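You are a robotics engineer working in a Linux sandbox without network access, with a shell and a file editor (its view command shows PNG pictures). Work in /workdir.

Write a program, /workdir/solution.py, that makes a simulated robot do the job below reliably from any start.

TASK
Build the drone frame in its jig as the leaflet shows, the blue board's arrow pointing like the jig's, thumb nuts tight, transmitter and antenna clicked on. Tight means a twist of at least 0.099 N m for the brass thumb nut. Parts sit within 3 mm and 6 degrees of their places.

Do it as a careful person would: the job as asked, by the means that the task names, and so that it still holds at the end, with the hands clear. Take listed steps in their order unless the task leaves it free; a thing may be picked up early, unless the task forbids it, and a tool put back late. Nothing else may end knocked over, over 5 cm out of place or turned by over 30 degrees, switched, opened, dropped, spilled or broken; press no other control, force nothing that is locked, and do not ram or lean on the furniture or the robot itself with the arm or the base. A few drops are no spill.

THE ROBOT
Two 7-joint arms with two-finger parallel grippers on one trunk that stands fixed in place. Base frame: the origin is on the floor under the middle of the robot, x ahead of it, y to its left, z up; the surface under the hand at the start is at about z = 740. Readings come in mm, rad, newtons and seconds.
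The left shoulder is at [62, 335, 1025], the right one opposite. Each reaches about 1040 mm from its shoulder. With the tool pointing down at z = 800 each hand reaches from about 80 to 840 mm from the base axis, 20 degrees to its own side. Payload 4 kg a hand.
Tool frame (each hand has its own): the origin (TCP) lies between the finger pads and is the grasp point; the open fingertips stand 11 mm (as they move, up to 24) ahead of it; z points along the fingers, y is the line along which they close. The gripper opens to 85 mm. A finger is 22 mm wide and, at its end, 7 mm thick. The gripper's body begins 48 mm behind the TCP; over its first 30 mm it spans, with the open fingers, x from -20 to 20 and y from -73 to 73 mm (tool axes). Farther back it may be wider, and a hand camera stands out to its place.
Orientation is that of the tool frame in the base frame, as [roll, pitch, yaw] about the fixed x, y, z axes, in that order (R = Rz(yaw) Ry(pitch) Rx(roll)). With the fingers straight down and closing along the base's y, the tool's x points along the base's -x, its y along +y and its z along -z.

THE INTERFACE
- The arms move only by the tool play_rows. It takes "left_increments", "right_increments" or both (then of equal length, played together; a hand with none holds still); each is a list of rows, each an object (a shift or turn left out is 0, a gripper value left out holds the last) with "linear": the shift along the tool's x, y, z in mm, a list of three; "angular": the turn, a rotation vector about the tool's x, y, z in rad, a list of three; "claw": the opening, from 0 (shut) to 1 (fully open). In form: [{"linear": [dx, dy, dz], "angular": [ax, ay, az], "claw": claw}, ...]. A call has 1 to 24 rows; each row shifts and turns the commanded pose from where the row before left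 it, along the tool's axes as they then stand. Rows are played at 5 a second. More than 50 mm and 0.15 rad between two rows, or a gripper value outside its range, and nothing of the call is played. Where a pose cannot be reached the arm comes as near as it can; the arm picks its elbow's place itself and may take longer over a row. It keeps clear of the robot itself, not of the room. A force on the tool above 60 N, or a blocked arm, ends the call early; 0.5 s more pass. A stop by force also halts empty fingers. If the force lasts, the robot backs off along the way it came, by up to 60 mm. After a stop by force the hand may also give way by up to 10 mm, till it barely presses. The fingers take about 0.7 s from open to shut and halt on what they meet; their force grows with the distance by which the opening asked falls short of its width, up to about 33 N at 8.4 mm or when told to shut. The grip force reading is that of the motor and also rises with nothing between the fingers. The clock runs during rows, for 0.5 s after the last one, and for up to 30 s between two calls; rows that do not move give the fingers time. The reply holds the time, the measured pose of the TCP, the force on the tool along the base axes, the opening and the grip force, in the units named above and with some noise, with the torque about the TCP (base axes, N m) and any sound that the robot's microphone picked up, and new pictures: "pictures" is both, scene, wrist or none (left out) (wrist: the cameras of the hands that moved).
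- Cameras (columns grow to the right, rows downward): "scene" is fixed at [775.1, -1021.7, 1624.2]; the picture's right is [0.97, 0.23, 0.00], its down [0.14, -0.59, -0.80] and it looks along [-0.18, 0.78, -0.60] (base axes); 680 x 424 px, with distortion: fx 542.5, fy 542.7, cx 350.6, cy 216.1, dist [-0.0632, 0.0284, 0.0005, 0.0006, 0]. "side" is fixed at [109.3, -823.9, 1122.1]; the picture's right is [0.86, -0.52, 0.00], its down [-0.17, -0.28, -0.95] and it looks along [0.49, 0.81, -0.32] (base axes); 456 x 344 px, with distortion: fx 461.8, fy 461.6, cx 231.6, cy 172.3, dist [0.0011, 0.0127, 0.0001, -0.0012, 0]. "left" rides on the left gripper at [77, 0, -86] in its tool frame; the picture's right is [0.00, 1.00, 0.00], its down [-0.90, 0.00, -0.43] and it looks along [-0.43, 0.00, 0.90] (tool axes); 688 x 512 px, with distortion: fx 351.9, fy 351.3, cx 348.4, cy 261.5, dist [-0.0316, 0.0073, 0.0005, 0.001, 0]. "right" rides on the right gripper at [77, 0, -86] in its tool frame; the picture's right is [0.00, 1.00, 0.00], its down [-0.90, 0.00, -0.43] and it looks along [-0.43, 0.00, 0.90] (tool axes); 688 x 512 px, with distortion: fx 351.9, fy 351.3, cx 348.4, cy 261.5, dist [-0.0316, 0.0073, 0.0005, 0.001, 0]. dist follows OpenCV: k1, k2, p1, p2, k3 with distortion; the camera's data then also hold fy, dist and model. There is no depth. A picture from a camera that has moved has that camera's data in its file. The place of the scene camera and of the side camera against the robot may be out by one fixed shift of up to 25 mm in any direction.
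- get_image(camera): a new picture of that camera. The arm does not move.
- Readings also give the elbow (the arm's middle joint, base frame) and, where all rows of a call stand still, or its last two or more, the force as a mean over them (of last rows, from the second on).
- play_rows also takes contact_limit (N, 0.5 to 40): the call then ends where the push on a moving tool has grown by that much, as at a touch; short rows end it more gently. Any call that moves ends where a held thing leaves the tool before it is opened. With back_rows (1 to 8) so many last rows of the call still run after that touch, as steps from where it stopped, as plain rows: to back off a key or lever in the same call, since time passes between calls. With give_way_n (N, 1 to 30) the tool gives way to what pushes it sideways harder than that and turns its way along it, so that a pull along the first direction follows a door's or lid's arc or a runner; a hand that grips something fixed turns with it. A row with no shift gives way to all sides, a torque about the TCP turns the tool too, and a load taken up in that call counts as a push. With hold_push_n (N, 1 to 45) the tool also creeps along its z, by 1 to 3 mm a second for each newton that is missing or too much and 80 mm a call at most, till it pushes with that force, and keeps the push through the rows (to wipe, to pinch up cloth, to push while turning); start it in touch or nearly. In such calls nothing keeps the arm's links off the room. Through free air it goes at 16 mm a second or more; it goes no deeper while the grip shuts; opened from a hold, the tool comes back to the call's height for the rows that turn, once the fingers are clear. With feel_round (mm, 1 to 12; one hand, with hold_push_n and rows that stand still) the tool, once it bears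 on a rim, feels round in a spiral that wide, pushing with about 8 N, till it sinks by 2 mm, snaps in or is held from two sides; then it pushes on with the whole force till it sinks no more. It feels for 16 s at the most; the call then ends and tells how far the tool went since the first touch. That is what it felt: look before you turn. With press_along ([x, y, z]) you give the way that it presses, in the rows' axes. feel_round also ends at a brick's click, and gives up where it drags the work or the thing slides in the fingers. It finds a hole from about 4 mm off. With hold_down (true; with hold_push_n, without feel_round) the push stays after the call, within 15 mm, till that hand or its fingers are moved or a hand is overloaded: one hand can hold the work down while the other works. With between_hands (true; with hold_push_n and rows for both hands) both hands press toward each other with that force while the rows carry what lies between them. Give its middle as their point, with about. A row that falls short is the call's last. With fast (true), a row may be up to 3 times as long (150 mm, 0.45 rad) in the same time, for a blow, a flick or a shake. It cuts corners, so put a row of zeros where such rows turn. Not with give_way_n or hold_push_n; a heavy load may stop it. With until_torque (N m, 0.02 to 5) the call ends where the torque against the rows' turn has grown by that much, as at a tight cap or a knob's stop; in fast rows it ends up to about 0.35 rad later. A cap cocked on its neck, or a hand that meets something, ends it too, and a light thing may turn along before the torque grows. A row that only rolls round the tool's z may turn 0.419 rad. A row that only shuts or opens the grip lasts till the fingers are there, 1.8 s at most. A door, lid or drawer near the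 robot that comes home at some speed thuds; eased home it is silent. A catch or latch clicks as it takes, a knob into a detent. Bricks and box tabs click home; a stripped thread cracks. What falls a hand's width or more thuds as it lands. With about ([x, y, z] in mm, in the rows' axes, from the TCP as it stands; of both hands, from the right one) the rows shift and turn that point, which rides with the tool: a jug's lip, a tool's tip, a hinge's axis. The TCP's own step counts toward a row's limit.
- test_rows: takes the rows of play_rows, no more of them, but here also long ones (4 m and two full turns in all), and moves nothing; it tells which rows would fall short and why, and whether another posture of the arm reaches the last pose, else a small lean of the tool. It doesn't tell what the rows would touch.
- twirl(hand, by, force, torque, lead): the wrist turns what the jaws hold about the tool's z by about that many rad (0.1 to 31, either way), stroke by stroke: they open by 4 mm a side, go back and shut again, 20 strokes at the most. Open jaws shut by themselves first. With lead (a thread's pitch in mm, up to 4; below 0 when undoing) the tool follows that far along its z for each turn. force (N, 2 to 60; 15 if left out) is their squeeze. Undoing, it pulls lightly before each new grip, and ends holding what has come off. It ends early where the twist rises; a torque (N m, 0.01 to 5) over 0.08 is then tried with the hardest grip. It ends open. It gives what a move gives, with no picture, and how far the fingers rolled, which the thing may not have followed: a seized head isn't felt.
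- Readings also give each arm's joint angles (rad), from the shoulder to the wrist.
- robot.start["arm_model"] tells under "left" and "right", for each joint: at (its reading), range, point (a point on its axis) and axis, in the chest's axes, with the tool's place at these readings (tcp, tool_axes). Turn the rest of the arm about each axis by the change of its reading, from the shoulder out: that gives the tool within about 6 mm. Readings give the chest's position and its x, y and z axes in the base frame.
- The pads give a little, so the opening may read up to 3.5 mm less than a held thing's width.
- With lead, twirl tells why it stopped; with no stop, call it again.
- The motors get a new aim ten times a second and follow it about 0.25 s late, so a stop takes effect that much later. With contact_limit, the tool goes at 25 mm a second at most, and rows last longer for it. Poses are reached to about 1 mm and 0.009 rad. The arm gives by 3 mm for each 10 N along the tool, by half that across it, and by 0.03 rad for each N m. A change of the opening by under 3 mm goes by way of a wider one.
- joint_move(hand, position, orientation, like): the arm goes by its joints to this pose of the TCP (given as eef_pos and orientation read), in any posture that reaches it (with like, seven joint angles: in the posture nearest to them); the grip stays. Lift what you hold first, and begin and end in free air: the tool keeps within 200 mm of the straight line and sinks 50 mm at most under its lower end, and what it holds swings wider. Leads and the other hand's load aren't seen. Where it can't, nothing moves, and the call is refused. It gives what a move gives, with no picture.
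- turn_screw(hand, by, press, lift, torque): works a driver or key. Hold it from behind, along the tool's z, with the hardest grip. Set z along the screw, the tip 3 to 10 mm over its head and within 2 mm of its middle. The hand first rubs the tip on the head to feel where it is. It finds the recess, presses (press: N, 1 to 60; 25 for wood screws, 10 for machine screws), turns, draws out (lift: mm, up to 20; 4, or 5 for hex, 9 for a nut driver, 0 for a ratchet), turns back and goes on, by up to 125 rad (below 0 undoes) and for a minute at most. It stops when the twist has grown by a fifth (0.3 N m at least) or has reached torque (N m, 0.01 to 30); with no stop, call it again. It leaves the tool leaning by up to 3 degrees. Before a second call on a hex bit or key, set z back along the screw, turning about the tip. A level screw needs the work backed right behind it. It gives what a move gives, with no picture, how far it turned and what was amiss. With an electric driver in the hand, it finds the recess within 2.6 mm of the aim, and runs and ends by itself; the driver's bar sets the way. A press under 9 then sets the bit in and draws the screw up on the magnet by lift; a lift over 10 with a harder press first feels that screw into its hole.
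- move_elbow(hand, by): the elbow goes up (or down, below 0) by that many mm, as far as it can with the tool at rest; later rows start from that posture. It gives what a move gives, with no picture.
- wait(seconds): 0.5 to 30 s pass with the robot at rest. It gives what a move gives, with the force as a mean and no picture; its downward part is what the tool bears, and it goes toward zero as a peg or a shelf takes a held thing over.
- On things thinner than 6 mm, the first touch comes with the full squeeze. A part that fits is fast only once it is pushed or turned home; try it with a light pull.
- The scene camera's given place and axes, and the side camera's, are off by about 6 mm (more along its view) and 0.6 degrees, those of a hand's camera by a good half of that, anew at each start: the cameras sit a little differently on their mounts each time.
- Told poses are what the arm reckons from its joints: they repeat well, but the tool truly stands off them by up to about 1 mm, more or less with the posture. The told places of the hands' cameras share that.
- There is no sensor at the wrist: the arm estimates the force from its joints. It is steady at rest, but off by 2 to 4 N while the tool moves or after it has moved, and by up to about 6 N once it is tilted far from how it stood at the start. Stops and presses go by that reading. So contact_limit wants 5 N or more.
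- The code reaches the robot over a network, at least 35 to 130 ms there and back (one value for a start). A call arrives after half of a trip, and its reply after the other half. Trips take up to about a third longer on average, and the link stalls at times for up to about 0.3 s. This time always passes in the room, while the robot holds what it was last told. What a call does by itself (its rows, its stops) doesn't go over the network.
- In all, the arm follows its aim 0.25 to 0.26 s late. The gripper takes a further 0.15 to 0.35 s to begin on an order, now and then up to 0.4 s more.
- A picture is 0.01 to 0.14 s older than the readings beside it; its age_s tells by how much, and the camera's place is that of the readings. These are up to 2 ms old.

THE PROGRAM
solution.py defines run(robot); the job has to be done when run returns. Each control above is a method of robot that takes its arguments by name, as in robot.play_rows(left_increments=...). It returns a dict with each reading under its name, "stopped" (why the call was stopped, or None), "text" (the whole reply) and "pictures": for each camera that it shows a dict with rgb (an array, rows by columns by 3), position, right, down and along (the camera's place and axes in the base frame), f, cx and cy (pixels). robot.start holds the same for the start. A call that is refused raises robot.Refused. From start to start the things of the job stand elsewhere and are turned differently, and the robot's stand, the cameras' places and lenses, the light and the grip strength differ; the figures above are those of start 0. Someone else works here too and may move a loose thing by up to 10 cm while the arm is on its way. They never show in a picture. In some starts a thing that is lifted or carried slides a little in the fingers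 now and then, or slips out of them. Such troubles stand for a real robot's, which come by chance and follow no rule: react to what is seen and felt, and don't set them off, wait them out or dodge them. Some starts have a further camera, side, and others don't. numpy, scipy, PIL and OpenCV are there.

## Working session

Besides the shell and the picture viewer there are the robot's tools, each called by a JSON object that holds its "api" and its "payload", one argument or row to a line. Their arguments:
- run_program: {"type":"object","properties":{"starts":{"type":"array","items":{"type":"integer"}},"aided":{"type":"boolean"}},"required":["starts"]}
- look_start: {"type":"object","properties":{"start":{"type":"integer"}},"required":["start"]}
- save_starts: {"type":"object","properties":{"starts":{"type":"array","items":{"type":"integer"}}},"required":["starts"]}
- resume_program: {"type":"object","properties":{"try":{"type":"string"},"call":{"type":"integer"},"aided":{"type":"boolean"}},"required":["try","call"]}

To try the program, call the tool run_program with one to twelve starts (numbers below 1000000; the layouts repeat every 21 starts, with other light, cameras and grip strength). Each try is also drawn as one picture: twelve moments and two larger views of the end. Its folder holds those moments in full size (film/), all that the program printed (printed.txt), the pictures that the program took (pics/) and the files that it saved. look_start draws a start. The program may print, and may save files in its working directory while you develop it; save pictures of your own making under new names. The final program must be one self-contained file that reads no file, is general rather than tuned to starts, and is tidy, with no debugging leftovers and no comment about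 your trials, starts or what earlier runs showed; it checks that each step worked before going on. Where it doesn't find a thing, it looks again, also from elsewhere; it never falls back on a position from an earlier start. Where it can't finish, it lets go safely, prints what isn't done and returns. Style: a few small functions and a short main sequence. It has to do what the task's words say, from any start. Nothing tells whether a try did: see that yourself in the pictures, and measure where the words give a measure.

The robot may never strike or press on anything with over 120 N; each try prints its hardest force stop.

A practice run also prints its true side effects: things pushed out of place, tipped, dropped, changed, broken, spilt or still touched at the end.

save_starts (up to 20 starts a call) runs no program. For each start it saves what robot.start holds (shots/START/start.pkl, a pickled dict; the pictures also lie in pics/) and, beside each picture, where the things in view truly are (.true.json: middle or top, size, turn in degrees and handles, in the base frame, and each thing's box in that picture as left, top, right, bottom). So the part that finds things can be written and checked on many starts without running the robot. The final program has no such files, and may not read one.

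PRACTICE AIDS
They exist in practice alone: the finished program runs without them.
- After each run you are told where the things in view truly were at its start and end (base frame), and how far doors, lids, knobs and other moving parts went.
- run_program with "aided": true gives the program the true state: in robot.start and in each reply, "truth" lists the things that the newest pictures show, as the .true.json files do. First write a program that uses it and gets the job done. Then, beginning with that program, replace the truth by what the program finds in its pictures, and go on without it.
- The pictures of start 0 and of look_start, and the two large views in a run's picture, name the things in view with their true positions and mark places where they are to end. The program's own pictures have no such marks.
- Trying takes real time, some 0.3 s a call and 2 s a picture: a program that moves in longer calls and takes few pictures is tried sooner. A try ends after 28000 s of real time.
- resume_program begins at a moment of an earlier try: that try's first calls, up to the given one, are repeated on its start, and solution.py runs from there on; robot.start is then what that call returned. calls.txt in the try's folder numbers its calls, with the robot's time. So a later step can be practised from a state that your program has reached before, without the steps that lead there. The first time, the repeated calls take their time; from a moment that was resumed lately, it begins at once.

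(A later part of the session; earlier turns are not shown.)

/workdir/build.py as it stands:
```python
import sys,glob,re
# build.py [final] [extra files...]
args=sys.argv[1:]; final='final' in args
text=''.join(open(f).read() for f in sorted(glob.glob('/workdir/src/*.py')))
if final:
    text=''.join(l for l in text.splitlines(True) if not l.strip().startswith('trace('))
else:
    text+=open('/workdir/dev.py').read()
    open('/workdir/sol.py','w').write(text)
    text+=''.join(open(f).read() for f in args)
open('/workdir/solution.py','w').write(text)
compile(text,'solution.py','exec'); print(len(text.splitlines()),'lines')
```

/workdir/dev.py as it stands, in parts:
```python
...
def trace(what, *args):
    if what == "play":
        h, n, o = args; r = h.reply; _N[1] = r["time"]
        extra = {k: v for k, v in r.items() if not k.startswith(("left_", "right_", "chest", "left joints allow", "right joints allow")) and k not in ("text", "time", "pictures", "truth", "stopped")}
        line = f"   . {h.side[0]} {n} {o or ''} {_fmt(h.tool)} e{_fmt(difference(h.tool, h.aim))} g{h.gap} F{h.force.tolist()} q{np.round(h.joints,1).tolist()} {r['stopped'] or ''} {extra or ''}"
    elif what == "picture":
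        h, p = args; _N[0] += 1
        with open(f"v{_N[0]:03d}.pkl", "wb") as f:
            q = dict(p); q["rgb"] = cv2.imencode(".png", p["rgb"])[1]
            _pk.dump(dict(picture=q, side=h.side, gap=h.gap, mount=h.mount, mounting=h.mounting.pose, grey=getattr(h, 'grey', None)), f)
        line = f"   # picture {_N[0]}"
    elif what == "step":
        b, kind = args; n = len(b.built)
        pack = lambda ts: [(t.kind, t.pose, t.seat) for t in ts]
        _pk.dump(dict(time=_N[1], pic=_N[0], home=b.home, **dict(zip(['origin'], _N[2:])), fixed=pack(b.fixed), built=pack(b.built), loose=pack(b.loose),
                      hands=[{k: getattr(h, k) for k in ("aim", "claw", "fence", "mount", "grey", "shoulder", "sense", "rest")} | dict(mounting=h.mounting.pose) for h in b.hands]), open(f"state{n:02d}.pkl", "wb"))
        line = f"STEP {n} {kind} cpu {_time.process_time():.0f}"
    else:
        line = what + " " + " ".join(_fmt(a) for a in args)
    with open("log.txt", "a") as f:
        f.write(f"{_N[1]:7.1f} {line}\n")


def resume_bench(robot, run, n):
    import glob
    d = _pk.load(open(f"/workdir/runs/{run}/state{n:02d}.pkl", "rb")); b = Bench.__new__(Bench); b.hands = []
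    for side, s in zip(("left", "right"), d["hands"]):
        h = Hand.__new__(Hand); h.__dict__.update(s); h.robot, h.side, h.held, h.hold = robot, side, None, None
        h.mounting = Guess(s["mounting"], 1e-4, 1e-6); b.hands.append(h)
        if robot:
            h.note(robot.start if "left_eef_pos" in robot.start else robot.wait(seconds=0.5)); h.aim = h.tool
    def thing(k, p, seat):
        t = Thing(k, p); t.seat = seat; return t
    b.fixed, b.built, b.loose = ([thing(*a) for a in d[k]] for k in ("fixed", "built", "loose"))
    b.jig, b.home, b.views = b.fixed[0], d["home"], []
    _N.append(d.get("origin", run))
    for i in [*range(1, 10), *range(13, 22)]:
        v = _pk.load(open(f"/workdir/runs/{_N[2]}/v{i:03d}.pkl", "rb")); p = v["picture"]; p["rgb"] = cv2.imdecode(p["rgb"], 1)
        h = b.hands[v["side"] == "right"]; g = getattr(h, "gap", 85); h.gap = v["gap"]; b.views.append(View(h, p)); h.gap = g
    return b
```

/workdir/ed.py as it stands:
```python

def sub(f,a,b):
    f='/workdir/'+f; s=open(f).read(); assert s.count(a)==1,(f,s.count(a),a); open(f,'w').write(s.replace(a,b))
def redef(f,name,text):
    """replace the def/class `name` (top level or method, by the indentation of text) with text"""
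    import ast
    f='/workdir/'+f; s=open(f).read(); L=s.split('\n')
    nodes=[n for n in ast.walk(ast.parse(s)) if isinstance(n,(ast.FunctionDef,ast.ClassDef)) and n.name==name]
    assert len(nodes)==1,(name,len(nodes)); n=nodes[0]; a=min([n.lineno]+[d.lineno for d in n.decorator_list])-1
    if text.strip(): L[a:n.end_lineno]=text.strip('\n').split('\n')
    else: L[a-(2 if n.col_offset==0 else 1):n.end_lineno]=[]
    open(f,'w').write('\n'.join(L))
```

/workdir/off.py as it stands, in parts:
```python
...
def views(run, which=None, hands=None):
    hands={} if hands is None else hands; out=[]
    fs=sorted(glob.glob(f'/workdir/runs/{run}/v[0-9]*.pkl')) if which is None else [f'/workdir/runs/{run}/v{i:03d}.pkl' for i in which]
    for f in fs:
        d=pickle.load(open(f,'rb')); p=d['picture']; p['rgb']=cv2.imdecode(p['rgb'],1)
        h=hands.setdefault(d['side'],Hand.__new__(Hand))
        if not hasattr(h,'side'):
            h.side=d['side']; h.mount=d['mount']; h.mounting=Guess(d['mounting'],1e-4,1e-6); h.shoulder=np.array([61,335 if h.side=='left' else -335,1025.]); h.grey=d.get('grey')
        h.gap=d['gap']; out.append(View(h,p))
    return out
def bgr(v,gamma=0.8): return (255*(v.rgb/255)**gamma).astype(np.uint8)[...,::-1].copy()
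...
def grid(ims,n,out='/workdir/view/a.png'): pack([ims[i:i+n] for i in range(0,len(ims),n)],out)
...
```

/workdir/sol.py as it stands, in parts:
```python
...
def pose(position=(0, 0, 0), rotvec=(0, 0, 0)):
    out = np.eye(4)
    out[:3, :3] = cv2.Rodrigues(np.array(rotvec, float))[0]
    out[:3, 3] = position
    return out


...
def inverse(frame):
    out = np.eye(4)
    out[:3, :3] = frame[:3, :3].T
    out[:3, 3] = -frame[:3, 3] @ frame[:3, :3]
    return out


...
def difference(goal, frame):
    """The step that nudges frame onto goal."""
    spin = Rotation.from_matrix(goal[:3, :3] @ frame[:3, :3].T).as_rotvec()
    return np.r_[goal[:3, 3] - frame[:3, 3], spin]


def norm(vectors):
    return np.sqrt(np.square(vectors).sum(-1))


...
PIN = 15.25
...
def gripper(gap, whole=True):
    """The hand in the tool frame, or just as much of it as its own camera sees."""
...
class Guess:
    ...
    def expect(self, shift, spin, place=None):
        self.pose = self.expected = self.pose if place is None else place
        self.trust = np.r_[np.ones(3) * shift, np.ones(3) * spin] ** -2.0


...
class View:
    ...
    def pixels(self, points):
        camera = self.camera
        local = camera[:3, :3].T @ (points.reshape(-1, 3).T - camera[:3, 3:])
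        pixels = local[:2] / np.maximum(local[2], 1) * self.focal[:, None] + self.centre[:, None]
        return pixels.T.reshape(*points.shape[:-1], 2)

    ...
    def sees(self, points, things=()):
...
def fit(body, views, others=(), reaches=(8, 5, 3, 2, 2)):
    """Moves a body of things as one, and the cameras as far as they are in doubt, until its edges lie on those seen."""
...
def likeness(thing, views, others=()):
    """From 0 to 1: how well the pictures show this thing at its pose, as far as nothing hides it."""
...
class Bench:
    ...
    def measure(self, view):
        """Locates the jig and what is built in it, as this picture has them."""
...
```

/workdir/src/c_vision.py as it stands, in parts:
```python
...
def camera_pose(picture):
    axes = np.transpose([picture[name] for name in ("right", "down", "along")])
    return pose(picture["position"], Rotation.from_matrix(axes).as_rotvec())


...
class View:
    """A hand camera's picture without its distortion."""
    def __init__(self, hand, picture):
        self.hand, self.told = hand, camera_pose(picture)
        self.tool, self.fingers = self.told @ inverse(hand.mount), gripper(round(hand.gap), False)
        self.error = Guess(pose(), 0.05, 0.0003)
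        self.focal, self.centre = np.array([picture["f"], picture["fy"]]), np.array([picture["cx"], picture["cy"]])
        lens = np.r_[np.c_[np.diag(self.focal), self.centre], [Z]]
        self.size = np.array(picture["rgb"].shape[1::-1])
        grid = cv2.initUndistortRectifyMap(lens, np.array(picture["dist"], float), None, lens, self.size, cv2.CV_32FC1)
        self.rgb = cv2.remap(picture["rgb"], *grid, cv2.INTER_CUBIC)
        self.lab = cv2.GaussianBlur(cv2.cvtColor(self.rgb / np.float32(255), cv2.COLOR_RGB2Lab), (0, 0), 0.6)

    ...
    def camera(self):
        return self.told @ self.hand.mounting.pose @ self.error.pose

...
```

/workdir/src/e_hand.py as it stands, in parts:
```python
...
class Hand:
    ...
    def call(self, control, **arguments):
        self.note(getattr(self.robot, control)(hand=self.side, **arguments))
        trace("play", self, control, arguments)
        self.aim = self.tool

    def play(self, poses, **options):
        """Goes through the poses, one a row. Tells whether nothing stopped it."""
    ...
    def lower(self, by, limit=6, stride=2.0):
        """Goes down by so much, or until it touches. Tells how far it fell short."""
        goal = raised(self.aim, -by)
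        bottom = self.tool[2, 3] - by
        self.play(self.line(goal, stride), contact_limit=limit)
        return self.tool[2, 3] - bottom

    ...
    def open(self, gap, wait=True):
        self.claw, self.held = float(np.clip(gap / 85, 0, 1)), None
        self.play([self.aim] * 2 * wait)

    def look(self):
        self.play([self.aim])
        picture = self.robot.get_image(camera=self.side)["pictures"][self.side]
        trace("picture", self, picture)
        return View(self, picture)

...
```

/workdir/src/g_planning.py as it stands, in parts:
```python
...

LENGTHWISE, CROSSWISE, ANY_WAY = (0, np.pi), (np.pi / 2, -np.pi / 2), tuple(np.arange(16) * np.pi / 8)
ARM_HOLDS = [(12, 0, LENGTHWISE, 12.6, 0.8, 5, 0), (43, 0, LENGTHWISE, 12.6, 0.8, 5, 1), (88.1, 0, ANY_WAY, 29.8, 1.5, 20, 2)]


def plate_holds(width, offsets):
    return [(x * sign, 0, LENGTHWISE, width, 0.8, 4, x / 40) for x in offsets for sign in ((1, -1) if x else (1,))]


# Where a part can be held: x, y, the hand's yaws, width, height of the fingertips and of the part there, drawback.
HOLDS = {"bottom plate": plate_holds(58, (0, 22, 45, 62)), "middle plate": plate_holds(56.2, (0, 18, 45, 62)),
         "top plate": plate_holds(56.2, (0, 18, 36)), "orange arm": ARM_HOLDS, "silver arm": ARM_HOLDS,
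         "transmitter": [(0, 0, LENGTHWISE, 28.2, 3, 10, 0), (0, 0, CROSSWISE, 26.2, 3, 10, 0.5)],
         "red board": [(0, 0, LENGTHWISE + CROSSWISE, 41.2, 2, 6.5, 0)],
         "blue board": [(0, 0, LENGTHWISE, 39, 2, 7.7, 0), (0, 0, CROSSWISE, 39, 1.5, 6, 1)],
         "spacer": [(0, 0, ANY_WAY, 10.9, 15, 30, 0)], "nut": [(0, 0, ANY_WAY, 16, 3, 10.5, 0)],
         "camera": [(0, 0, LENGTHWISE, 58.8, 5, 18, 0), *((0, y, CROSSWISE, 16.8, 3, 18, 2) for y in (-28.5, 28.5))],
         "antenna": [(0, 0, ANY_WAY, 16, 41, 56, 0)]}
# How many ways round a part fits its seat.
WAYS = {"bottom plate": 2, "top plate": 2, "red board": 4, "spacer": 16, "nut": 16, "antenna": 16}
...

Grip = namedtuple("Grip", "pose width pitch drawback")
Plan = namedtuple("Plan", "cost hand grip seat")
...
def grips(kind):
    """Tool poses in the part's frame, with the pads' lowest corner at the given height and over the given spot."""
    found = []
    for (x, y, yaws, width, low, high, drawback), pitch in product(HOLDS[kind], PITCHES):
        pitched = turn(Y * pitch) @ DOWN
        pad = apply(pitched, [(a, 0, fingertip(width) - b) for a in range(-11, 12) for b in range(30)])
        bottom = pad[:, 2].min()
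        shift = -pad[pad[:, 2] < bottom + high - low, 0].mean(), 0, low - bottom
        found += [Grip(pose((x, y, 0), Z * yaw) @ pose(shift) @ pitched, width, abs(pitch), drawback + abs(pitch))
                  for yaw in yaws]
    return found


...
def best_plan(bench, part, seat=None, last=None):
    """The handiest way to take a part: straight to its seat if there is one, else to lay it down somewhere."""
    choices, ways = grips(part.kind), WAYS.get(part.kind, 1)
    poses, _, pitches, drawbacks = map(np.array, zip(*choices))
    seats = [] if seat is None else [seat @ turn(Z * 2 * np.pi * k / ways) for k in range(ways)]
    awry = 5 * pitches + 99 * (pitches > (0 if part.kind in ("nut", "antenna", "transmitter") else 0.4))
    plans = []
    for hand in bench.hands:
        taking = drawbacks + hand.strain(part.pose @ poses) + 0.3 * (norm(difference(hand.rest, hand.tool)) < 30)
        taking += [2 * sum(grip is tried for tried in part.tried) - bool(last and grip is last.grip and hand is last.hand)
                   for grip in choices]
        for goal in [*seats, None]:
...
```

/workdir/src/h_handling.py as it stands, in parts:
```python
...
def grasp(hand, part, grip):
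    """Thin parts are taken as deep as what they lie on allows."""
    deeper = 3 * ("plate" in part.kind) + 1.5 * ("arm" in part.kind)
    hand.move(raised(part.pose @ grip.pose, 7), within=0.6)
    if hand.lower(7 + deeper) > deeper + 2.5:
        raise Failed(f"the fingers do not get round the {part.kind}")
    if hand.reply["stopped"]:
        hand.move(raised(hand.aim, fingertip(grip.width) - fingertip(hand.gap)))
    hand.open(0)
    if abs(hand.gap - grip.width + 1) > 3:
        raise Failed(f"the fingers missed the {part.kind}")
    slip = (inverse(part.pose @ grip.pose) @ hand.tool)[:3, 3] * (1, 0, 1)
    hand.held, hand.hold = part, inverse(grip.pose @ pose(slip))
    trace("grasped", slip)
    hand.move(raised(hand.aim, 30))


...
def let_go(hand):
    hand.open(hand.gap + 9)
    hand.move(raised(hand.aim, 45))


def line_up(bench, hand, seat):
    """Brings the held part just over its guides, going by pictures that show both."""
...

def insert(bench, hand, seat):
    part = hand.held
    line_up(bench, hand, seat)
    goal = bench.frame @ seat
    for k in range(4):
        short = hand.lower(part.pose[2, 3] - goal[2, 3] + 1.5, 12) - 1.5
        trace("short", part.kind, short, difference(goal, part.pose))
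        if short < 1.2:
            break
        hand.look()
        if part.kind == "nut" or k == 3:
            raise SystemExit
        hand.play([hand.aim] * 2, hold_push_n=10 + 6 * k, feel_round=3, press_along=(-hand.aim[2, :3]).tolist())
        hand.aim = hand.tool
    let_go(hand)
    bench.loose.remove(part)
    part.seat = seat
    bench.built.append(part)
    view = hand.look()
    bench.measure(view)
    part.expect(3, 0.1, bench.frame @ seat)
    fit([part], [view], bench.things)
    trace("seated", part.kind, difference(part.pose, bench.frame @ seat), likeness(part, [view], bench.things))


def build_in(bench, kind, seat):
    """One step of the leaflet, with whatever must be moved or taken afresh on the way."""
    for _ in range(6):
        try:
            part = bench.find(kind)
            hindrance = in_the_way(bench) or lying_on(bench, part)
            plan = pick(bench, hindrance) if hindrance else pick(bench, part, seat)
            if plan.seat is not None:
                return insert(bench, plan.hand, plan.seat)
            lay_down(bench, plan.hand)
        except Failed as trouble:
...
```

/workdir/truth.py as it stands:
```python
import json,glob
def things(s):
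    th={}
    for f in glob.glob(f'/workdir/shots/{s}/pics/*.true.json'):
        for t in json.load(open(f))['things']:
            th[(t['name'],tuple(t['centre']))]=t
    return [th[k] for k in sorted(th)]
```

```bash
cd /workdir && ls runs && ls runs/012_start118 | head -100 && W=170 ./lg runs/012_start118 2>/dev/null | tail -60 || true
```

```text
002_start1
003_start2
005_start2
006_start2
007_start2
007_start6
008_start6
009_start105
009_start106
009_start107
009_start108
009_start109
009_start110
009_start111
009_start112
009_start113
009_start114
010_start115
010_start116
010_start117
010_start118
010_start120
010_start121
010_start122
010_start123
010_start124
010_start126
011_start116
011_start118
011_start121
011_start4
012_start116
012_start118
012_start4
calls.txt
film
film.png
log.txt
pics
printed.txt
solution.py
state00.pkl
state01.pkl
state02.pkl
state03.pkl
state04.pkl
state05.pkl
v001.pkl
v002.pkl
v003.pkl
v004.pkl
v005.pkl
v006.pkl
v007.pkl
v008.pkl
v009.pkl
v010.pkl
v011.pkl
v012.pkl
v013.pkl
v014.pkl
v015.pkl
v016.pkl
v017.pkl
v018.pkl
v019.pkl
v020.pkl
v021.pkl
v022.pkl
v023.pkl
v024.pkl
v025.pkl
v026.pkl
v027.pkl
v028.pkl
v029.pkl
v030.pkl
v031.pkl
v032.pkl
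v033.pkl
v034.pkl
v035.pkl
v036.pkl
v037.pkl
v038.pkl
v039.pkl
v040.pkl
v041.pkl
v042.pkl
v043.pkl
v044.pkl
v045.pkl
v046.pkl
v047.pkl
v048.pkl
v049.pkl
v050.pkl
v051.pkl
v052.pkl
v053.pkl
v054.pkl
v055.pkl
```

```bash
cd /workdir && W=175 ./lg 012_start118 150 260 | head -120
```

```text
 151.2 . r 13 [637.20 49.70 798.30 y89.5 l0.2,-0.0] e(0.05 -0.45 0.75 0.21 -0.01 -0.39) g58.0 F[0.0, 1.4, -0.4] 
 152.0 . r 1 [636.90 49.90 797.80 y89.5 l0.2,0.1] e(-0.29 0.06 -0.28 0.13 0.11 -0.23) g58.0 F[0.2, 1.3, -0.4] 
 152.0 # picture 27
 152.0 measured <jig [636.79 49.48 740.08 y-90.1 t-0.0,-0.0]> (0.00 0.00 0.00 0.00 0.00 0.00)
 152.0 held (0.89 0.01 -0.08 -0.42 0.37 0.10) 0.46
 152.0 off (1.08 -0.87 -7.72 -0.70 0.27 0.44)
 153.1 . r 1 [636.50 48.30 789.50 y90.0 l-0.0,0.4] e(-0.37 -0.13 -0.56 0.38 -0.00 0.05) g58.0 F[0.4, 0.9, -0.4] 
 153.8 . r 1 [636.90 49.20 789.20 y90.0 l-0.5,0.2] e(0.03 0.77 -0.86 -0.14 -0.17 0.05) g58.0 F[0.4, 0.2, -1.3] 
 154.6 . r 1 [637.00 48.80 789.80 y90.0 l-0.5,0.2] e(0.13 0.37 -0.26 -0.14 -0.17 0.05) g58.0 F[0.6, -0.4, -1.1] 
 155.5 . r 1 [636.70 47.60 790.60 y90.0 l-0.5,0.2] e(-0.17 -0.83 0.54 -0.14 -0.17 0.05) g58.0 F[0.5, 1.6, 0.0] 
 156.7 . r 1 [637.10 48.50 789.50 y90.0 l-0.1,0.5] e(0.23 0.07 -0.56 0.27 0.11 0.05) g58.0 F[0.4, 1.1, 0.2] 
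 157.4 . r 1 [637.20 48.30 789.90 y90.0 l-0.1,0.5] e(0.20 -0.17 0.15 0.21 0.09 0.04) g58.0 F[0.0, 1.3, 0.6] 
 157.4 # picture 28
 157.4 measured <jig [636.78 49.64 740.02 y-90.1 t-0.0,-0.0]> (0.00 0.00 0.00 0.00 0.00 0.00)
 157.4 held (1.05 0.05 -0.39 0.70 -0.48 0.11) 0.66
 157.4 off (1.12 -0.28 -0.38 0.05 -0.79 0.06)
 158.5 . r 1 [636.80 47.80 790.30 y90.0 l0.0,-0.3] e(0.18 0.37 0.70 -0.07 -0.00 -0.07) g58.0 F[-0.3, 1.1, -0.9] 
 159.3 . r 1 [636.70 47.80 790.10 y90.0 l0.1,-0.3] e(0.08 0.37 0.50 0.04 -0.00 -0.07) g58.0 F[-0.1, 1.1, -0.6] 
 160.0 . r 1 [636.50 47.30 788.60 y90.0 l0.1,-0.3] e(-0.12 -0.13 -1.00 0.04 -0.00 -0.07) g58.0 F[-0.6, 2.3, 1.4] 
 161.6 . r 5 {cl: 12} [637.40 47.20 780.20 y90.1 l0.3,-0.5] e(0.85 -0.16 0.65 0.21 -0.17 0.05) g58.0 F[2.5, 0.5, 1.1] 
 161.6 short bottom plate -0.40 (-0.83 0.17 0.39 -0.22 0.18 -0.04)
 162.9 . r 2 [636.30 47.40 779.70 y90.1 l0.1,-0.4] e(-0.25 0.04 0.15 0.03 -0.06 0.06) g67.2 F[0.8, 1.6, 0.0] 
 163.9 . r 2 [636.30 47.30 825.00 y90.1 l0.2,-0.4] e(-0.25 -0.06 0.45 0.15 -0.06 0.06) g67.2 F[-0.1, 1.4, -0.5] 
 164.7 . r 1 [636.30 47.10 824.60 y90.1 l0.1,-0.4] e(-0.11 -0.23 -0.20 0.00 -0.05 0.04) g67.2 F[0.0, 1.1, 0.6] 
 164.7 # picture 29
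 164.7 measured <jig [636.79 49.60 739.90 y-90.2 t-0.0,-0.0]> (-0.44 -0.23 -0.04 0.03 -0.00 -0.01)
 164.7 seated bottom plate (0.00 0.00 0.00 0.00 0.00 0.00) 0.70
 164.7 STEP 1 orange arm cpu 48
 164.7 plan <orange arm [417.97 122.22 738.84 y12.6 t0.5,-0.0]> -0.03 right [12.00 0.00 25.40 y0.0 l-0.0,-0.0] True 1
 168.1 . r 12 [499.80 53.70 870.10 y12.4 l0.7,-0.1] e(0.16 -0.60 0.10 0.21 -0.10 -0.18) g85.1 F[0.7, 0.0, 0.5] 
 168.8 . r 1 [500.00 53.80 869.90 y12.6 l0.6,-0.0] e(0.25 -0.08 -0.17 0.05 0.04 0.12) g85.1 F[0.1, 0.8, 0.1] 
 168.8 # picture 30
 168.8 located <orange arm [412.46 121.60 737.75 y13.3 t-0.0,2.8]> 0.56
 168.8 plan <orange arm [412.46 121.60 737.75 y13.3 t-0.0,2.8]> 3.86 right [10.69 0.00 27.09 y-0.0 l-0.0,-11.5] True 18
 171.1 . r 2 [500.00 53.80 869.90 y12.7 l0.6,-0.0] e(0.25 -0.08 -0.17 0.05 0.04 0.23) g23.7 F[0.0, 1.5, 0.1] 
 172.7 . r 5 [419.20 122.30 798.20 y13.3 l2.6,-8.2] e(0.09 -0.16 -0.69 -0.07 0.11 0.08) g23.7 F[1.1, 0.9, 0.3] 
 173.4 . r 1 [419.20 121.90 798.40 y13.3 l2.6,-8.2] e(0.03 -0.45 -0.01 -0.04 0.06 0.05) g23.7 F[1.5, 0.2, 0.2] 
 173.4 # picture 31
 173.4 located <orange arm [414.31 120.98 740.19 y12.3 t0.0,-0.0]> 0.74
 173.4 plan <orange arm [414.31 120.98 740.19 y12.3 t0.0,-0.0]> -0.06 right [12.00 0.00 25.40 y0.0 l-0.0,-0.0] True 1
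 175.0 . r 3 [425.10 123.60 800.80 y12.3 l0.1,0.2] e(-0.92 0.08 0.21 0.04 0.20 0.05) g23.7 F[0.6, 0.9, 1.2] 
 175.9 . r 1 [426.10 123.60 772.80 y12.3 l0.1,0.1] e(0.07 0.08 0.21 0.05 0.15 0.05) g23.7 F[0.1, -0.2, 0.4] 
 177.5 . r 5 {cl: 6} [426.20 123.70 764.50 y12.3 l0.1,0.1] e(0.13 0.13 0.30 0.04 0.12 0.04) g23.7 F[-0.5, 1.7, -0.5] 
 178.9 . r 2 [426.20 123.70 764.70 y12.3 l0.1,0.1] e(0.13 0.13 0.50 0.04 0.12 0.04) g12.4 F[0.0, 0.9, 0.4] 
 178.9 grasped [0.21, -0.0, 0.89]
 179.7 . r 1 [425.80 122.90 794.10 y12.3 l0.1,0.2] e(-0.27 -0.67 -0.10 0.03 0.17 0.04) g12.4 F[0.3, 0.3, 0.0] 
 182.4 . r 10 [667.00 -0.80 848.80 y-40.1 l-0.1,-0.1] e(0.48 -0.20 0.88 -0.24 -0.03 0.06) g12.4 F[-0.2, 1.9, -0.2] 
 183.1 . r 1 [666.70 -0.50 848.30 y-40.0 l-0.1,-0.1] e(-0.16 0.24 -0.24 -0.14 -0.02 0.15) g12.4 F[-1.0, 1.6, 0.4] 
 183.1 # picture 32
 183.1 measured <jig [636.59 51.33 740.33 y-90.1 t-0.0,-0.0]> (-0.14 -0.70 0.00 0.00 0.00 0.07)
 183.1 held (0.97 0.03 0.46 -0.54 0.44 0.44) 0.46
 183.1 off (1.25 0.75 -6.92 0.72 0.13 0.37)
 184.4 . r 1 [666.00 1.90 841.40 y-39.5 l0.7,-0.1] e(-0.05 0.72 0.06 0.00 -0.08 0.14) g12.4 F[0.4, 0.9, -0.6] 
 185.2 . r 1 [666.10 1.90 841.40 y-39.5 l0.7,-0.1] e(0.05 0.72 0.06 0.00 -0.08 0.14) g12.4 F[0.9, 0.9, -0.1] 
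 186.0 . r 1 [666.20 0.70 841.40 y-39.5 l0.7,-0.1] e(0.15 -0.48 0.06 0.00 -0.08 0.14) g12.4 F[0.8, -0.5, -0.8] 
 186.8 . r 1 [665.80 1.20 840.70 y-39.5 l0.7,-0.1] e(-0.25 0.02 -0.64 0.00 -0.08 0.14) g12.4 F[-0.2, -0.1, -0.5] 
 187.6 . r 1 [665.80 1.20 840.80 y-39.5 l0.7,-0.1] e(-0.11 0.01 -0.19 0.00 -0.06 0.11) g12.4 F[-0.2, -0.2, -0.7] 
 187.6 # picture 33
 187.6 measured <jig [636.75 51.55 740.31 y-90.1 t-0.0,-0.0]> (-0.23 -0.59 -0.01 0.00 -0.00 0.10)
 187.6 held (0.88 -0.06 -0.70 0.39 -0.41 -0.00) 0.54
 187.6 off (1.29 -0.59 -0.30 -0.58 0.13 -0.10)
 188.7 . r 1 [664.90 2.40 840.60 y-39.5 l-0.1,-0.0] e(-0.49 0.10 -0.10 -0.26 0.09 0.10) g12.4 F[-0.2, 0.8, -0.2] 
 189.5 . r 1 [665.10 2.10 840.90 y-39.5 l-0.0,0.0] e(-0.29 -0.20 0.20 -0.14 0.15 0.10) g12.4 F[-0.4, 0.4, -0.4] 
 190.2 . r 1 [666.10 2.60 840.70 y-39.5 l-0.0,0.0] e(0.71 0.30 -0.00 -0.14 0.15 0.10) g12.4 F[0.9, 0.8, -0.1] 
 191.0 . r 1 [665.20 2.20 841.20 y-39.5 l0.3,-0.4] e(-0.19 -0.10 0.50 0.19 -0.28 0.10) g12.4 F[-0.5, -0.1, -1.4] 
 193.1 . r 24 {cl: 12} [666.00 2.40 838.50 y-39.5 l0.3,-0.4] e(0.72 0.16 44.68 0.15 -0.22 0.08) g12.4 F[0.6, 0.5, 0.3] TOUCH8"}
 193.1 short orange arm 46.88 (-0.72 -0.17 -46.88 -0.19 0.28 -0.10)
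 193.9 . r 1 [666.00 2.40 838.50 y-39.5 l0.3,-0.4] e(0.00 0.00 0.00 0.00 0.00 0.00) g12.4 F[0.7, 0.5, 0.1] 
 193.9 # picture 34
 200.1 . r 2 {'hold_push_n': 10, 'feel_round': 3, 'press_along': [-0.0019999986666670968, 0.008592530667198063, 0.9999610834537845]} [665.60 0.50 791.10 y-40.1 l0.5,-0.6] e(-0
 200.9 . r 1 {cl: 12} [665.60 0.50 791.10 y-40.0 l0.5,-0.6] e(0.00 0.00 0.98 0.00 -0.00 0.11) g12.4 F[0.1, -0.5, 2.1] 
 200.9 short orange arm -0.52 (-0.46 1.57 0.52 -0.41 0.46 0.41)
 202.3 . r 2 [665.60 0.90 790.80 y-40.0 l0.5,-0.6] e(0.00 0.40 0.68 0.00 -0.00 0.11) g21.6 F[1.0, 0.7, 2.7] 
 203.3 . r 2 [666.30 0.80 835.30 y-40.1 l0.6,-0.7] e(0.70 0.30 0.18 0.09 -0.07 0.00) g22.1 F[-0.4, -0.1, 0.4] 
 204.0 . r 1 [665.80 0.90 834.80 y-40.0 l0.5,-0.6] e(-0.19 0.23 -0.42 -0.02 0.01 0.11) g22.1 F[-0.1, -0.3, -0.1] 
 204.0 # picture 35
 204.0 measured <jig [636.65 51.33 740.31 y-90.1 t-0.0,-0.0]> (-0.01 -0.56 0.00 0.00 -0.00 -0.18)
 204.0 seated orange arm (-1.08 0.12 -0.50 0.14 -0.16 0.00) 0.61
 204.0 STEP 2 orange arm cpu 49
 204.0 plan <orange arm [387.55 62.45 738.97 y-46.0 t-0.5,0.4]> -0.01 right [12.00 0.00 25.40 y180.0 l0.0,-0.0] True 1
 209.6 . r 23 [291.60 -16.00 869.60 y134.1 l-0.4,0.1] e(0.33 -0.38 -0.40 0.11 -0.26 0.11) g84.9 F[1.2, 0.5, 0.2] 
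 210.3 . r 1 [291.80 -15.70 869.70 y133.9 l-0.4,0.3] e(0.30 0.18 -0.02 0.07 0.01 -0.11) g84.9 F[0.6, 0.0, -0.1] 
 210.3 # picture 36
 210.3 located <orange arm [385.81 60.39 739.33 y-46.0 t-0.0,-0.0]> 0.58
 210.3 plan <orange arm [385.81 60.39 739.33 y-46.0 t-0.0,-0.0]> -1.02 right [12.00 0.00 25.40 y180.0 l0.0,-0.0] True 1
 212.4 . r 2 [291.80 -15.80 869.60 y133.9 l-0.4,0.3] e(0.30 0.08 -0.12 0.07 0.01 -0.11) g23.9 F[0.5, 0.0, 0.4] 
 214.2 . r 6 [394.60 52.60 799.60 y133.9 l-0.1,0.1] e(0.46 0.85 -0.13 -0.06 0.07 -0.08) g23.9 F[0.3, 2.2, 1.4] 
 214.9 . r 1 [394.40 52.00 799.60 y133.9 l-0.0,0.0] e(-0.06 -0.35 -0.04 0.00 -0.00 -0.05) g23.9 F[0.2, 1.4, 1.3] 
 214.9 # picture 37
 214.9 located <orange arm [385.12 60.40 740.24 y-46.1 t-0.0,-0.0]> 0.72
 214.9 plan <orange arm [385.12 60.40 740.24 y-46.1 t-0.0,-0.0]> -1.02 right [12.00 0.00 25.40 y180.0 l0.0,-0.0] True 1
 216.3 . r 2 [393.30 51.10 801.10 y133.9 l-0.0,0.0] e(-0.13 -0.67 0.46 -0.01 0.04 -0.03) g23.9 F[0.2, 1.3, 0.5] 
 217.1 . r 1 [393.40 51.80 772.20 y133.8 l-0.1,0.1] e(-0.04 0.04 -0.44 -0.05 0.08 -0.09) g23.9 F[-0.1, 0.7, 0.3] 
 218.6 . r 5 {cl: 6} [393.60 51.70 764.20 y133.9 l-0.0,0.0] e(0.18 -0.08 0.30 -0.00 0.02 -0.01) g23.9 F[-0.4, 0.8, 2.3] 
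 220.0 . r 2 [393.70 51.90 764.50 y133.9 l-0.0,0.0] e(0.28 0.12 0.60 -0.00 0.02 -0.01) g12.4 F[0.2, 2.6, 1.3] 
 220.0 grasped [-0.08, 0.0, 1.14]
 220.8 . r 1 [393.10 51.70 793.40 y133.9 l-0.0,0.0] e(-0.32 -0.08 -0.50 -0.00 0.02 -0.01) g12.4 F[0.2, 1.1, 0.0] 
 224.3 . r 15 [606.50 1.20 848.40 y40.0 l0.0,0.0] e(0.35 0.06 0.24 0.02 0.02 0.25) g12.4 F[-0.5, 0.5, 0.9] 
 225.1 . r 1 [606.10 1.10 847.80 y39.6 l0.0,0.0] e(-0.29 -0.08 -0.53 0.01 0.01 -0.25) g12.4 F[-0.2, 0.6, 1.5] 
 225.1 # picture 38
 225.1 measured <jig [636.15 50.20 740.01 y-90.1 t-0.0,0.0]> (-0.41 -0.49 -0.07 0.01 -0.01 0.03)
 225.1 held (0.03 0.07 0.02 -0.22 -0.19 -0.01) 0.59
 225.1 off (1.32 -1.20 -7.53 0.12 0.03 0.29)
 226.2 . r 1 [605.00 -0.00 840.10 y39.6 l0.0,0.0] e(-0.35 0.10 -0.20 -0.26 0.01 -0.33) g12.4 F[0.3, 0.8, -0.2] 
 227.0 . r 1 [605.00 0.10 840.60 y39.6 l0.0,0.0] e(-0.35 0.20 0.30 -0.26 0.01 -0.33) g12.4 F[0.6, 0.9, -0.2] 
 227.8 . r 1 [605.40 -0.40 840.40 y39.9 l0.4,0.2] e(0.05 -0.30 0.10 0.09 0.15 -0.05) g12.4 F[0.1, 1.3, -0.3] 
 228.5 . r 1 [605.40 -0.40 840.20 y39.9 l0.3,0.1] e(0.05 -0.30 -0.10 0.04 0.11 0.01) g12.4 F[-0.6, 1.2, -0.5] 
 229.3 . r 1 [605.40 -0.30 840.20 y39.9 l0.3,0.1] e(0.05 -0.20 -0.10 0.04 0.11 0.01) g12.4 F[-0.7, 1.0, -0.6] 
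 230.1 . r 1 [605.40 -0.30 840.20 y39.9 l0.3,0.1] e(0.02 -0.09 -0.04 0.04 0.09 0.01) g12.4 F[-0.6, 1.1, -0.5] 
 230.1 # picture 39
 230.1 measured <jig [636.43 50.09 740.03 y-90.1 t-0.0,-0.0]> (-0.39 -0.47 -0.07 0.01 -0.02 0.06)
 230.1 held (-0.00 0.02 0.01 -0.19 0.01 0.04) 0.59
 230.1 off (2.20 0.03 0.14 -0.04 0.05 -0.00)
 231.2 . r 1 [606.40 0.40 840.00 y40.0 l0.3,0.1] e(0.70 0.66 -0.30 -0.11 0.02 0.01) g12.4 F[-0.5, 0.3, -0.7] 
 232.0 . r 1 [605.70 -0.30 841.10 y39.9 l0.4,0.0] e(0.00 -0.04 0.80 -0.03 -0.07 -0.05) g12.4 F[0.0, 0.5, -0.5] 
 237.3 . r 24 {cl: 12} [606.70 0.50 793.50 y39.8 l0.4,-0.2] e(1.00 0.78 0.21 -0.01 -0.26 -0.15) g12.4 F[3.5, 0.5, 0.9] 
 238.3 . r 2 {cl: 12} [606.80 0.50 791.00 y39.9 l0.2,-0.1] e(1.10 0.78 1.66 -0.20 -0.20 -0.10) g12.4 F[3.1, 0.0, 4.1] 
 238.3 short orange arm -0.20 (-1.21 -0.65 0.20 0.21 0.22 0.10)
 240.1 . r 2 [605.70 2.20 790.70 y40.0 l0.4,0.1] e(0.00 2.48 1.36 0.02 0.06 0.02) g21.6 F[0.6, 4.4, -0.5] 
 241.1 . r 2 [605.30 0.20 833.10 y39.9 l0.3,0.1] e(-0.40 0.48 -1.24 -0.10 0.03 -0.09) g22.1 F[0.6, 0.5, 0.4] 
```

View /workdir/runs/012_start118/film.png

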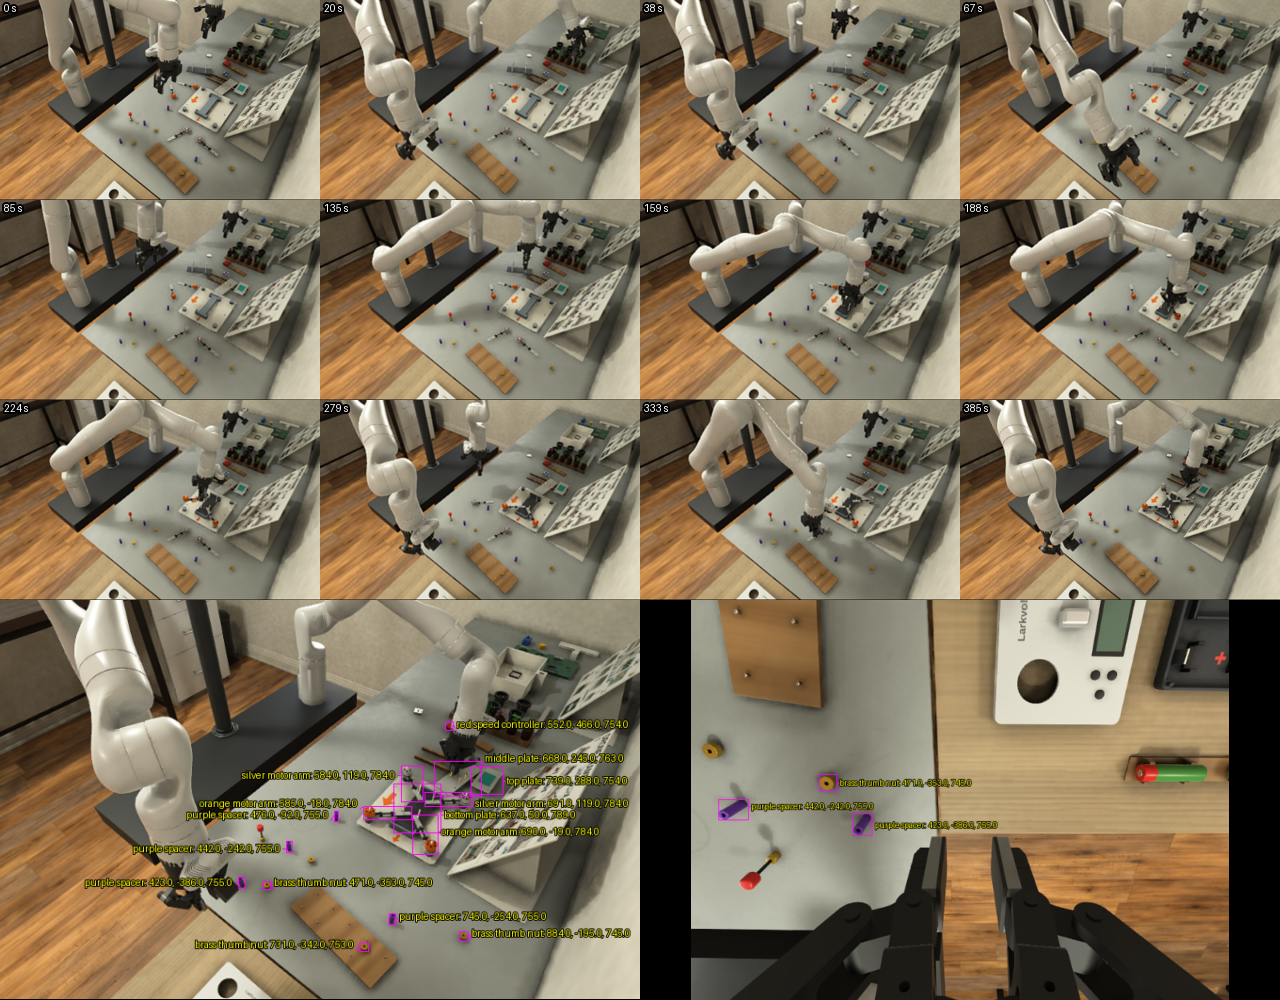

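```bash
cd /workdir && export OMP_NUM_THREADS=1 OPENBLAS_NUM_THREADS=1 && python - <<'E'
from ed import *
sub('src/c_vision.py','''        self.hand, self.told = hand, camera_pose(picture)
        self.tool, self.fingers = self.told @ inverse(hand.mount), gripper(round(hand.gap), False)
''','''        self.hand, self.fingers = hand, gripper(round(hand.gap), False)
        self.tool = camera_pose(picture) @ inverse(hand.mount)
        self.tool[:3, 3] = hand.tool[:3, 3]
''')
sub('src/c_vision.py','return self.told @ self.hand.mounting.pose','return self.tool @ self.hand.mount @ self.hand.mounting.pose')
sub('dev.py','side=h.side, gap=h.gap,','side=h.side, gap=h.gap, tool=h.tool,')
sub('dev.py','''g = getattr(h, "gap", 85); h.gap = v["gap"]; b.views.append(View(h, p)); h.gap = g''','''g = getattr(h, "gap", 85), getattr(h, "tool", h.aim); h.gap, h.tool = v["gap"], v.get("tool", camera_pose(p) @ inverse(h.mount)); b.views.append(View(h, p)); h.gap, h.tool = g''')
sub('off.py',"h.gap=d['gap'];","h.gap=d['gap']; h.tool=d.get('tool',camera_pose(p)@inverse(h.mount));")
E
python build.py && python - <<'E'
from off import *
vs=views('012_start118',[54,55])
grid([bgr(v) for v in vs],2)
E
```

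```text
1252 lines
```

View /workdir/view/a.png

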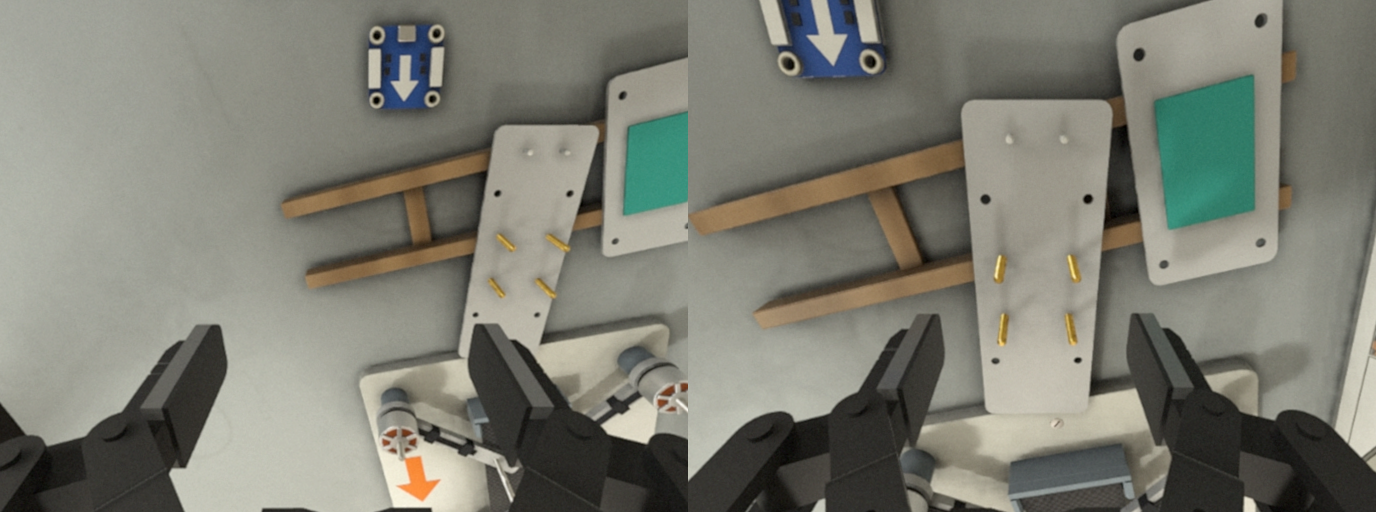

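```bash
cd /workdir && export OMP_NUM_THREADS=1 OPENBLAS_NUM_THREADS=1 && cat > t_top.py <<'E'
from off import *
import truth, sys
ims=[]
for r in sorted(glob.glob('runs/009_*')+glob.glob('runs/010_*')):
    r=r[5:]; s=int(r.split('start')[1]); L=s%21
    if s==126: continue
    t=[t for t in truth.things(L) if t['name']==sys.argv[1]]
    if not t: print('none',s); continue
    c=np.array(t[0]['centre'],float)
    vs=views(r)
    v=min((v for v in vs if v.sees(c[None])[0]),key=lambda v:norm(v.pixels(c)-(344,200)))
    g=np.stack(np.meshgrid(np.linspace(110,-110,260),np.linspace(110,-110,260)),-1)
    P=c+np.stack([g[...,1],g[...,0],0*g[...,0]],-1)
    im=cv2.remap(bgr(v),v.pixels(P).astype(np.float32,order='C'),None,cv2.INTER_CUBIC)
    cv2.putText(im,str(L),(3,18),0,0.6,(0,255,255),2); ims.append(im)
grid(ims,5)
E
python t_top.py "top plate"
```

```text
(no output)
```

View /workdir/view/a.png

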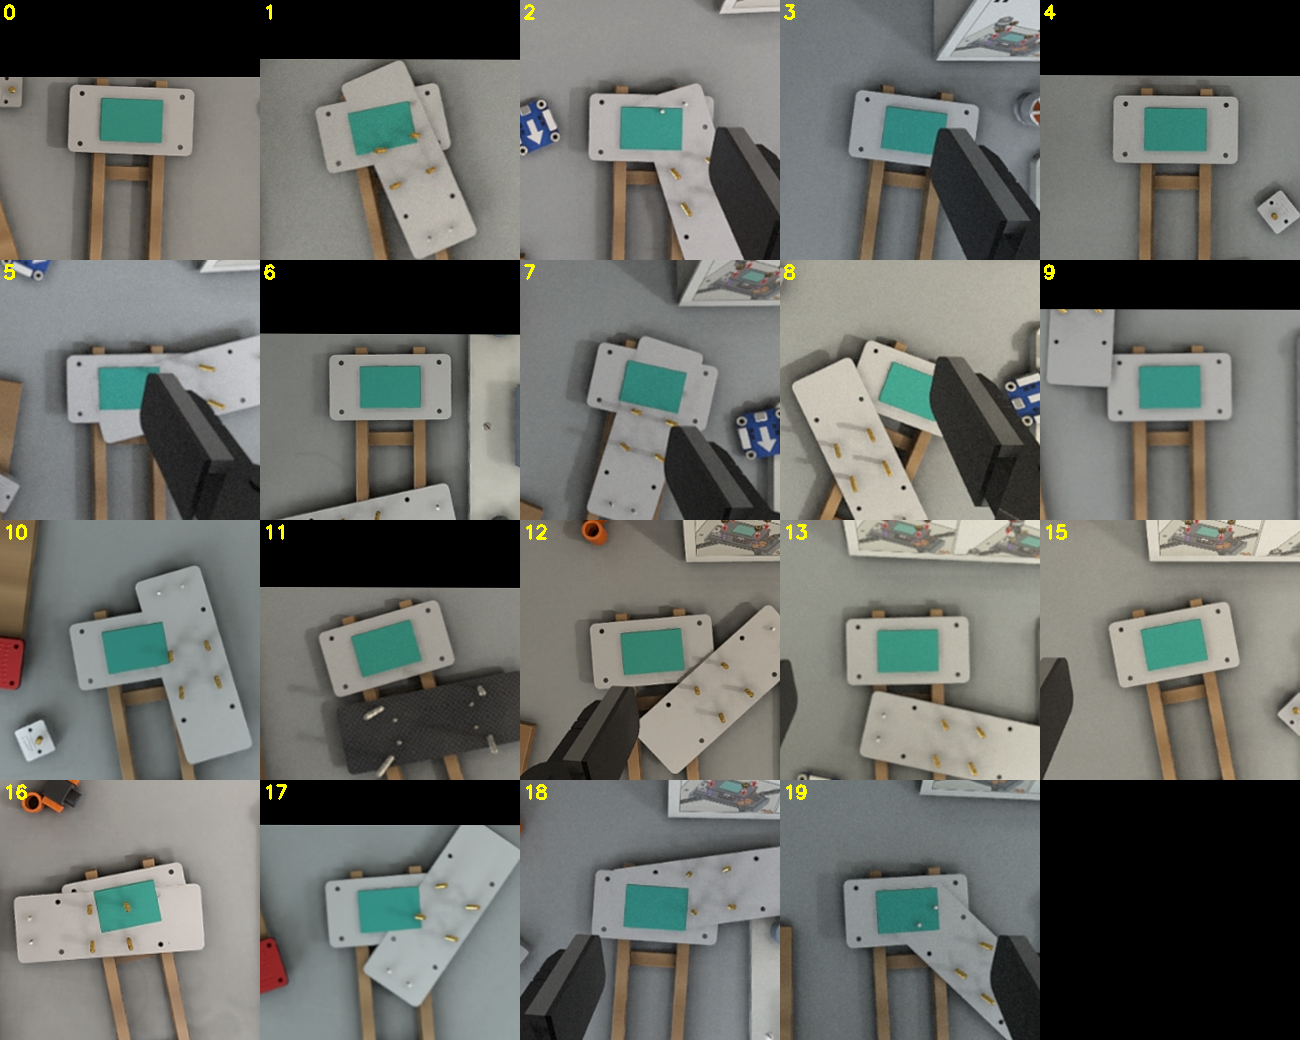

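```bash
cd /workdir && export OMP_NUM_THREADS=1 OPENBLAS_NUM_THREADS=1 && python - <<'E'
from ed import *
s=open('src/g_planning.py').read()
a=s.index('LENGTHWISE, CROSSWISE'); b=s.index('# How many ways')
s=s[:a]+'''LENGTHWISE, CROSSWISE, ANY_WAY = (0, np.pi), (np.pi / 2, -np.pi / 2), tuple(np.arange(16) * np.pi / 8)
ARM_HOLDS = [(12, 0, LENGTHWISE, 12.6, 0.8, 5, 0), (43, 0, LENGTHWISE, 12.6, 0.8, 5, 1), (88.1, 0, ANY_WAY, 29.8, 1.5, 20, 2)]

# Where a part can be held: x, y, the hand's yaws, width, height of the fingertips and of the part there, drawback.
HOLDS = {"bottom plate": [(x, 0, [yaw], 46, 14, 49, 0.5 + x * np.cos(yaw) / 84) for x in (-42, 42) for yaw in LENGTHWISE],
         "middle plate": [*((x, 0, LENGTHWISE, 34.4, 6, 21, 0) for x in (-PIN, PIN)),
                          *((0, y, CROSSWISE, 34.4, 6, 21, 0) for y in (-PIN, PIN)), (0, 0, ANY_WAY[2::4], 47, 7, 21, 0.5)],
         "top plate": [(x, 0, LENGTHWISE, 56.2, -4, 2, abs(x) ** 0.1) for x in (0, -41, 41, -10, 10)],
         "orange arm": ARM_HOLDS, "silver arm": ARM_HOLDS,
         "transmitter": [(0, 0, LENGTHWISE, 28.2, 2, 10, 0), (0, 0, CROSSWISE, 26.2, 2, 10, 0.5)],
         "red board": [(0, 0, LENGTHWISE + CROSSWISE, 41.2, 0.8, 6.5, 0)],
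         "blue board": [(0, 0, LENGTHWISE, 39, 0.8, 7.7, 0), (0, 0, CROSSWISE, 39, 0.8, 6, 1)],
         "spacer": [(0, 0, ANY_WAY, 10.9, 15, 30, 0)], "nut": [(0, 0, ANY_WAY, 16, 3, 10.5, 0)],
         "camera": [(0, 0, LENGTHWISE, 58.8, 5, 18, 0), *((0, y, CROSSWISE, 16.8, 3, 18, 2) for y in (-28.5, 28.5))],
         "antenna": [(0, 0, ANY_WAY, 16, 41, 56, 0)]}
'''+s[b:]
open('src/g_planning.py','w').write(s)
sub('src/g_planning.py','"pose width pitch drawback"','"pose width low pitch drawback"')
sub('src/g_planning.py','width, abs(pitch), drawback','width, low, abs(pitch), drawback')
sub('src/g_planning.py','poses, _, pitches, drawbacks','poses, _, _, pitches, drawbacks')
sub('src/h_handling.py','''deeper = 3 * ("plate" in part.kind) + 1.5 * ("arm" in part.kind)''','''deeper = 2.0 * (0 < grip.low < 1)''')
sub('src/e_hand.py','''        self.play(self.line(goal, stride), contact_limit=limit)
''','''        self.play(self.line(goal, stride) + [goal], contact_limit=limit)
''')
redef('src/h_handling.py','insert','''
def insert(bench, hand, seat):
    part = hand.held
    line_up(bench, hand, seat)
    goal = bench.frame @ seat
    for k in range(4):
        short = hand.lower(part.pose[2, 3] - goal[2, 3] + 1.5, 10) - 1.5
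        trace("short", part.kind, short, difference(goal, part.pose))
        if short < 1.2 or (part.kind == "nut" and k == 1):
            break
        hand.look()
        if k == 3:
            raise SystemExit
        hand.play([hand.aim] * 2, hold_push_n=10 + 6 * k, feel_round=3, press_along=(-hand.aim[2, :3]).tolist())
        hand.aim = hand.tool
    if part.kind in ("transmitter", "antenna"):
        hand.play([hand.aim] * 10, hold_push_n=22)
        hand.aim = hand.tool
    if part.kind == "nut":
        hand.look()
        for _ in range(3):
            hand.call("twirl", by=31, lead=0.7, torque=0.15)
            trace("text", hand.reply["text"])
            if hand.reply["stopped"]:
                break
    let_go(hand)
    bench.loose.remove(part)
    part.seat = seat
    bench.built.append(part)
    view = hand.look()
    bench.measure(view)
    part.expect(3, 0.1, bench.frame @ seat)
    fit([part], [view], bench.things)
    trace("seated", part.kind, difference(part.pose, bench.frame @ seat), likeness(part, [view], bench.things))
''')
sub('dev.py','''line = f"   . {h.side[0]} {n} {o or ''}''','''o = {k: v for k, v in o.items() if k != "press_along"}
        line = f"   . {h.side[0]} {n} {o or ''}''')
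E
./rs 012_start118 5 16
```

```text
1273 lines
['272 365.8 s play_rows', '273 365.9 s get_image'] 365.8
```

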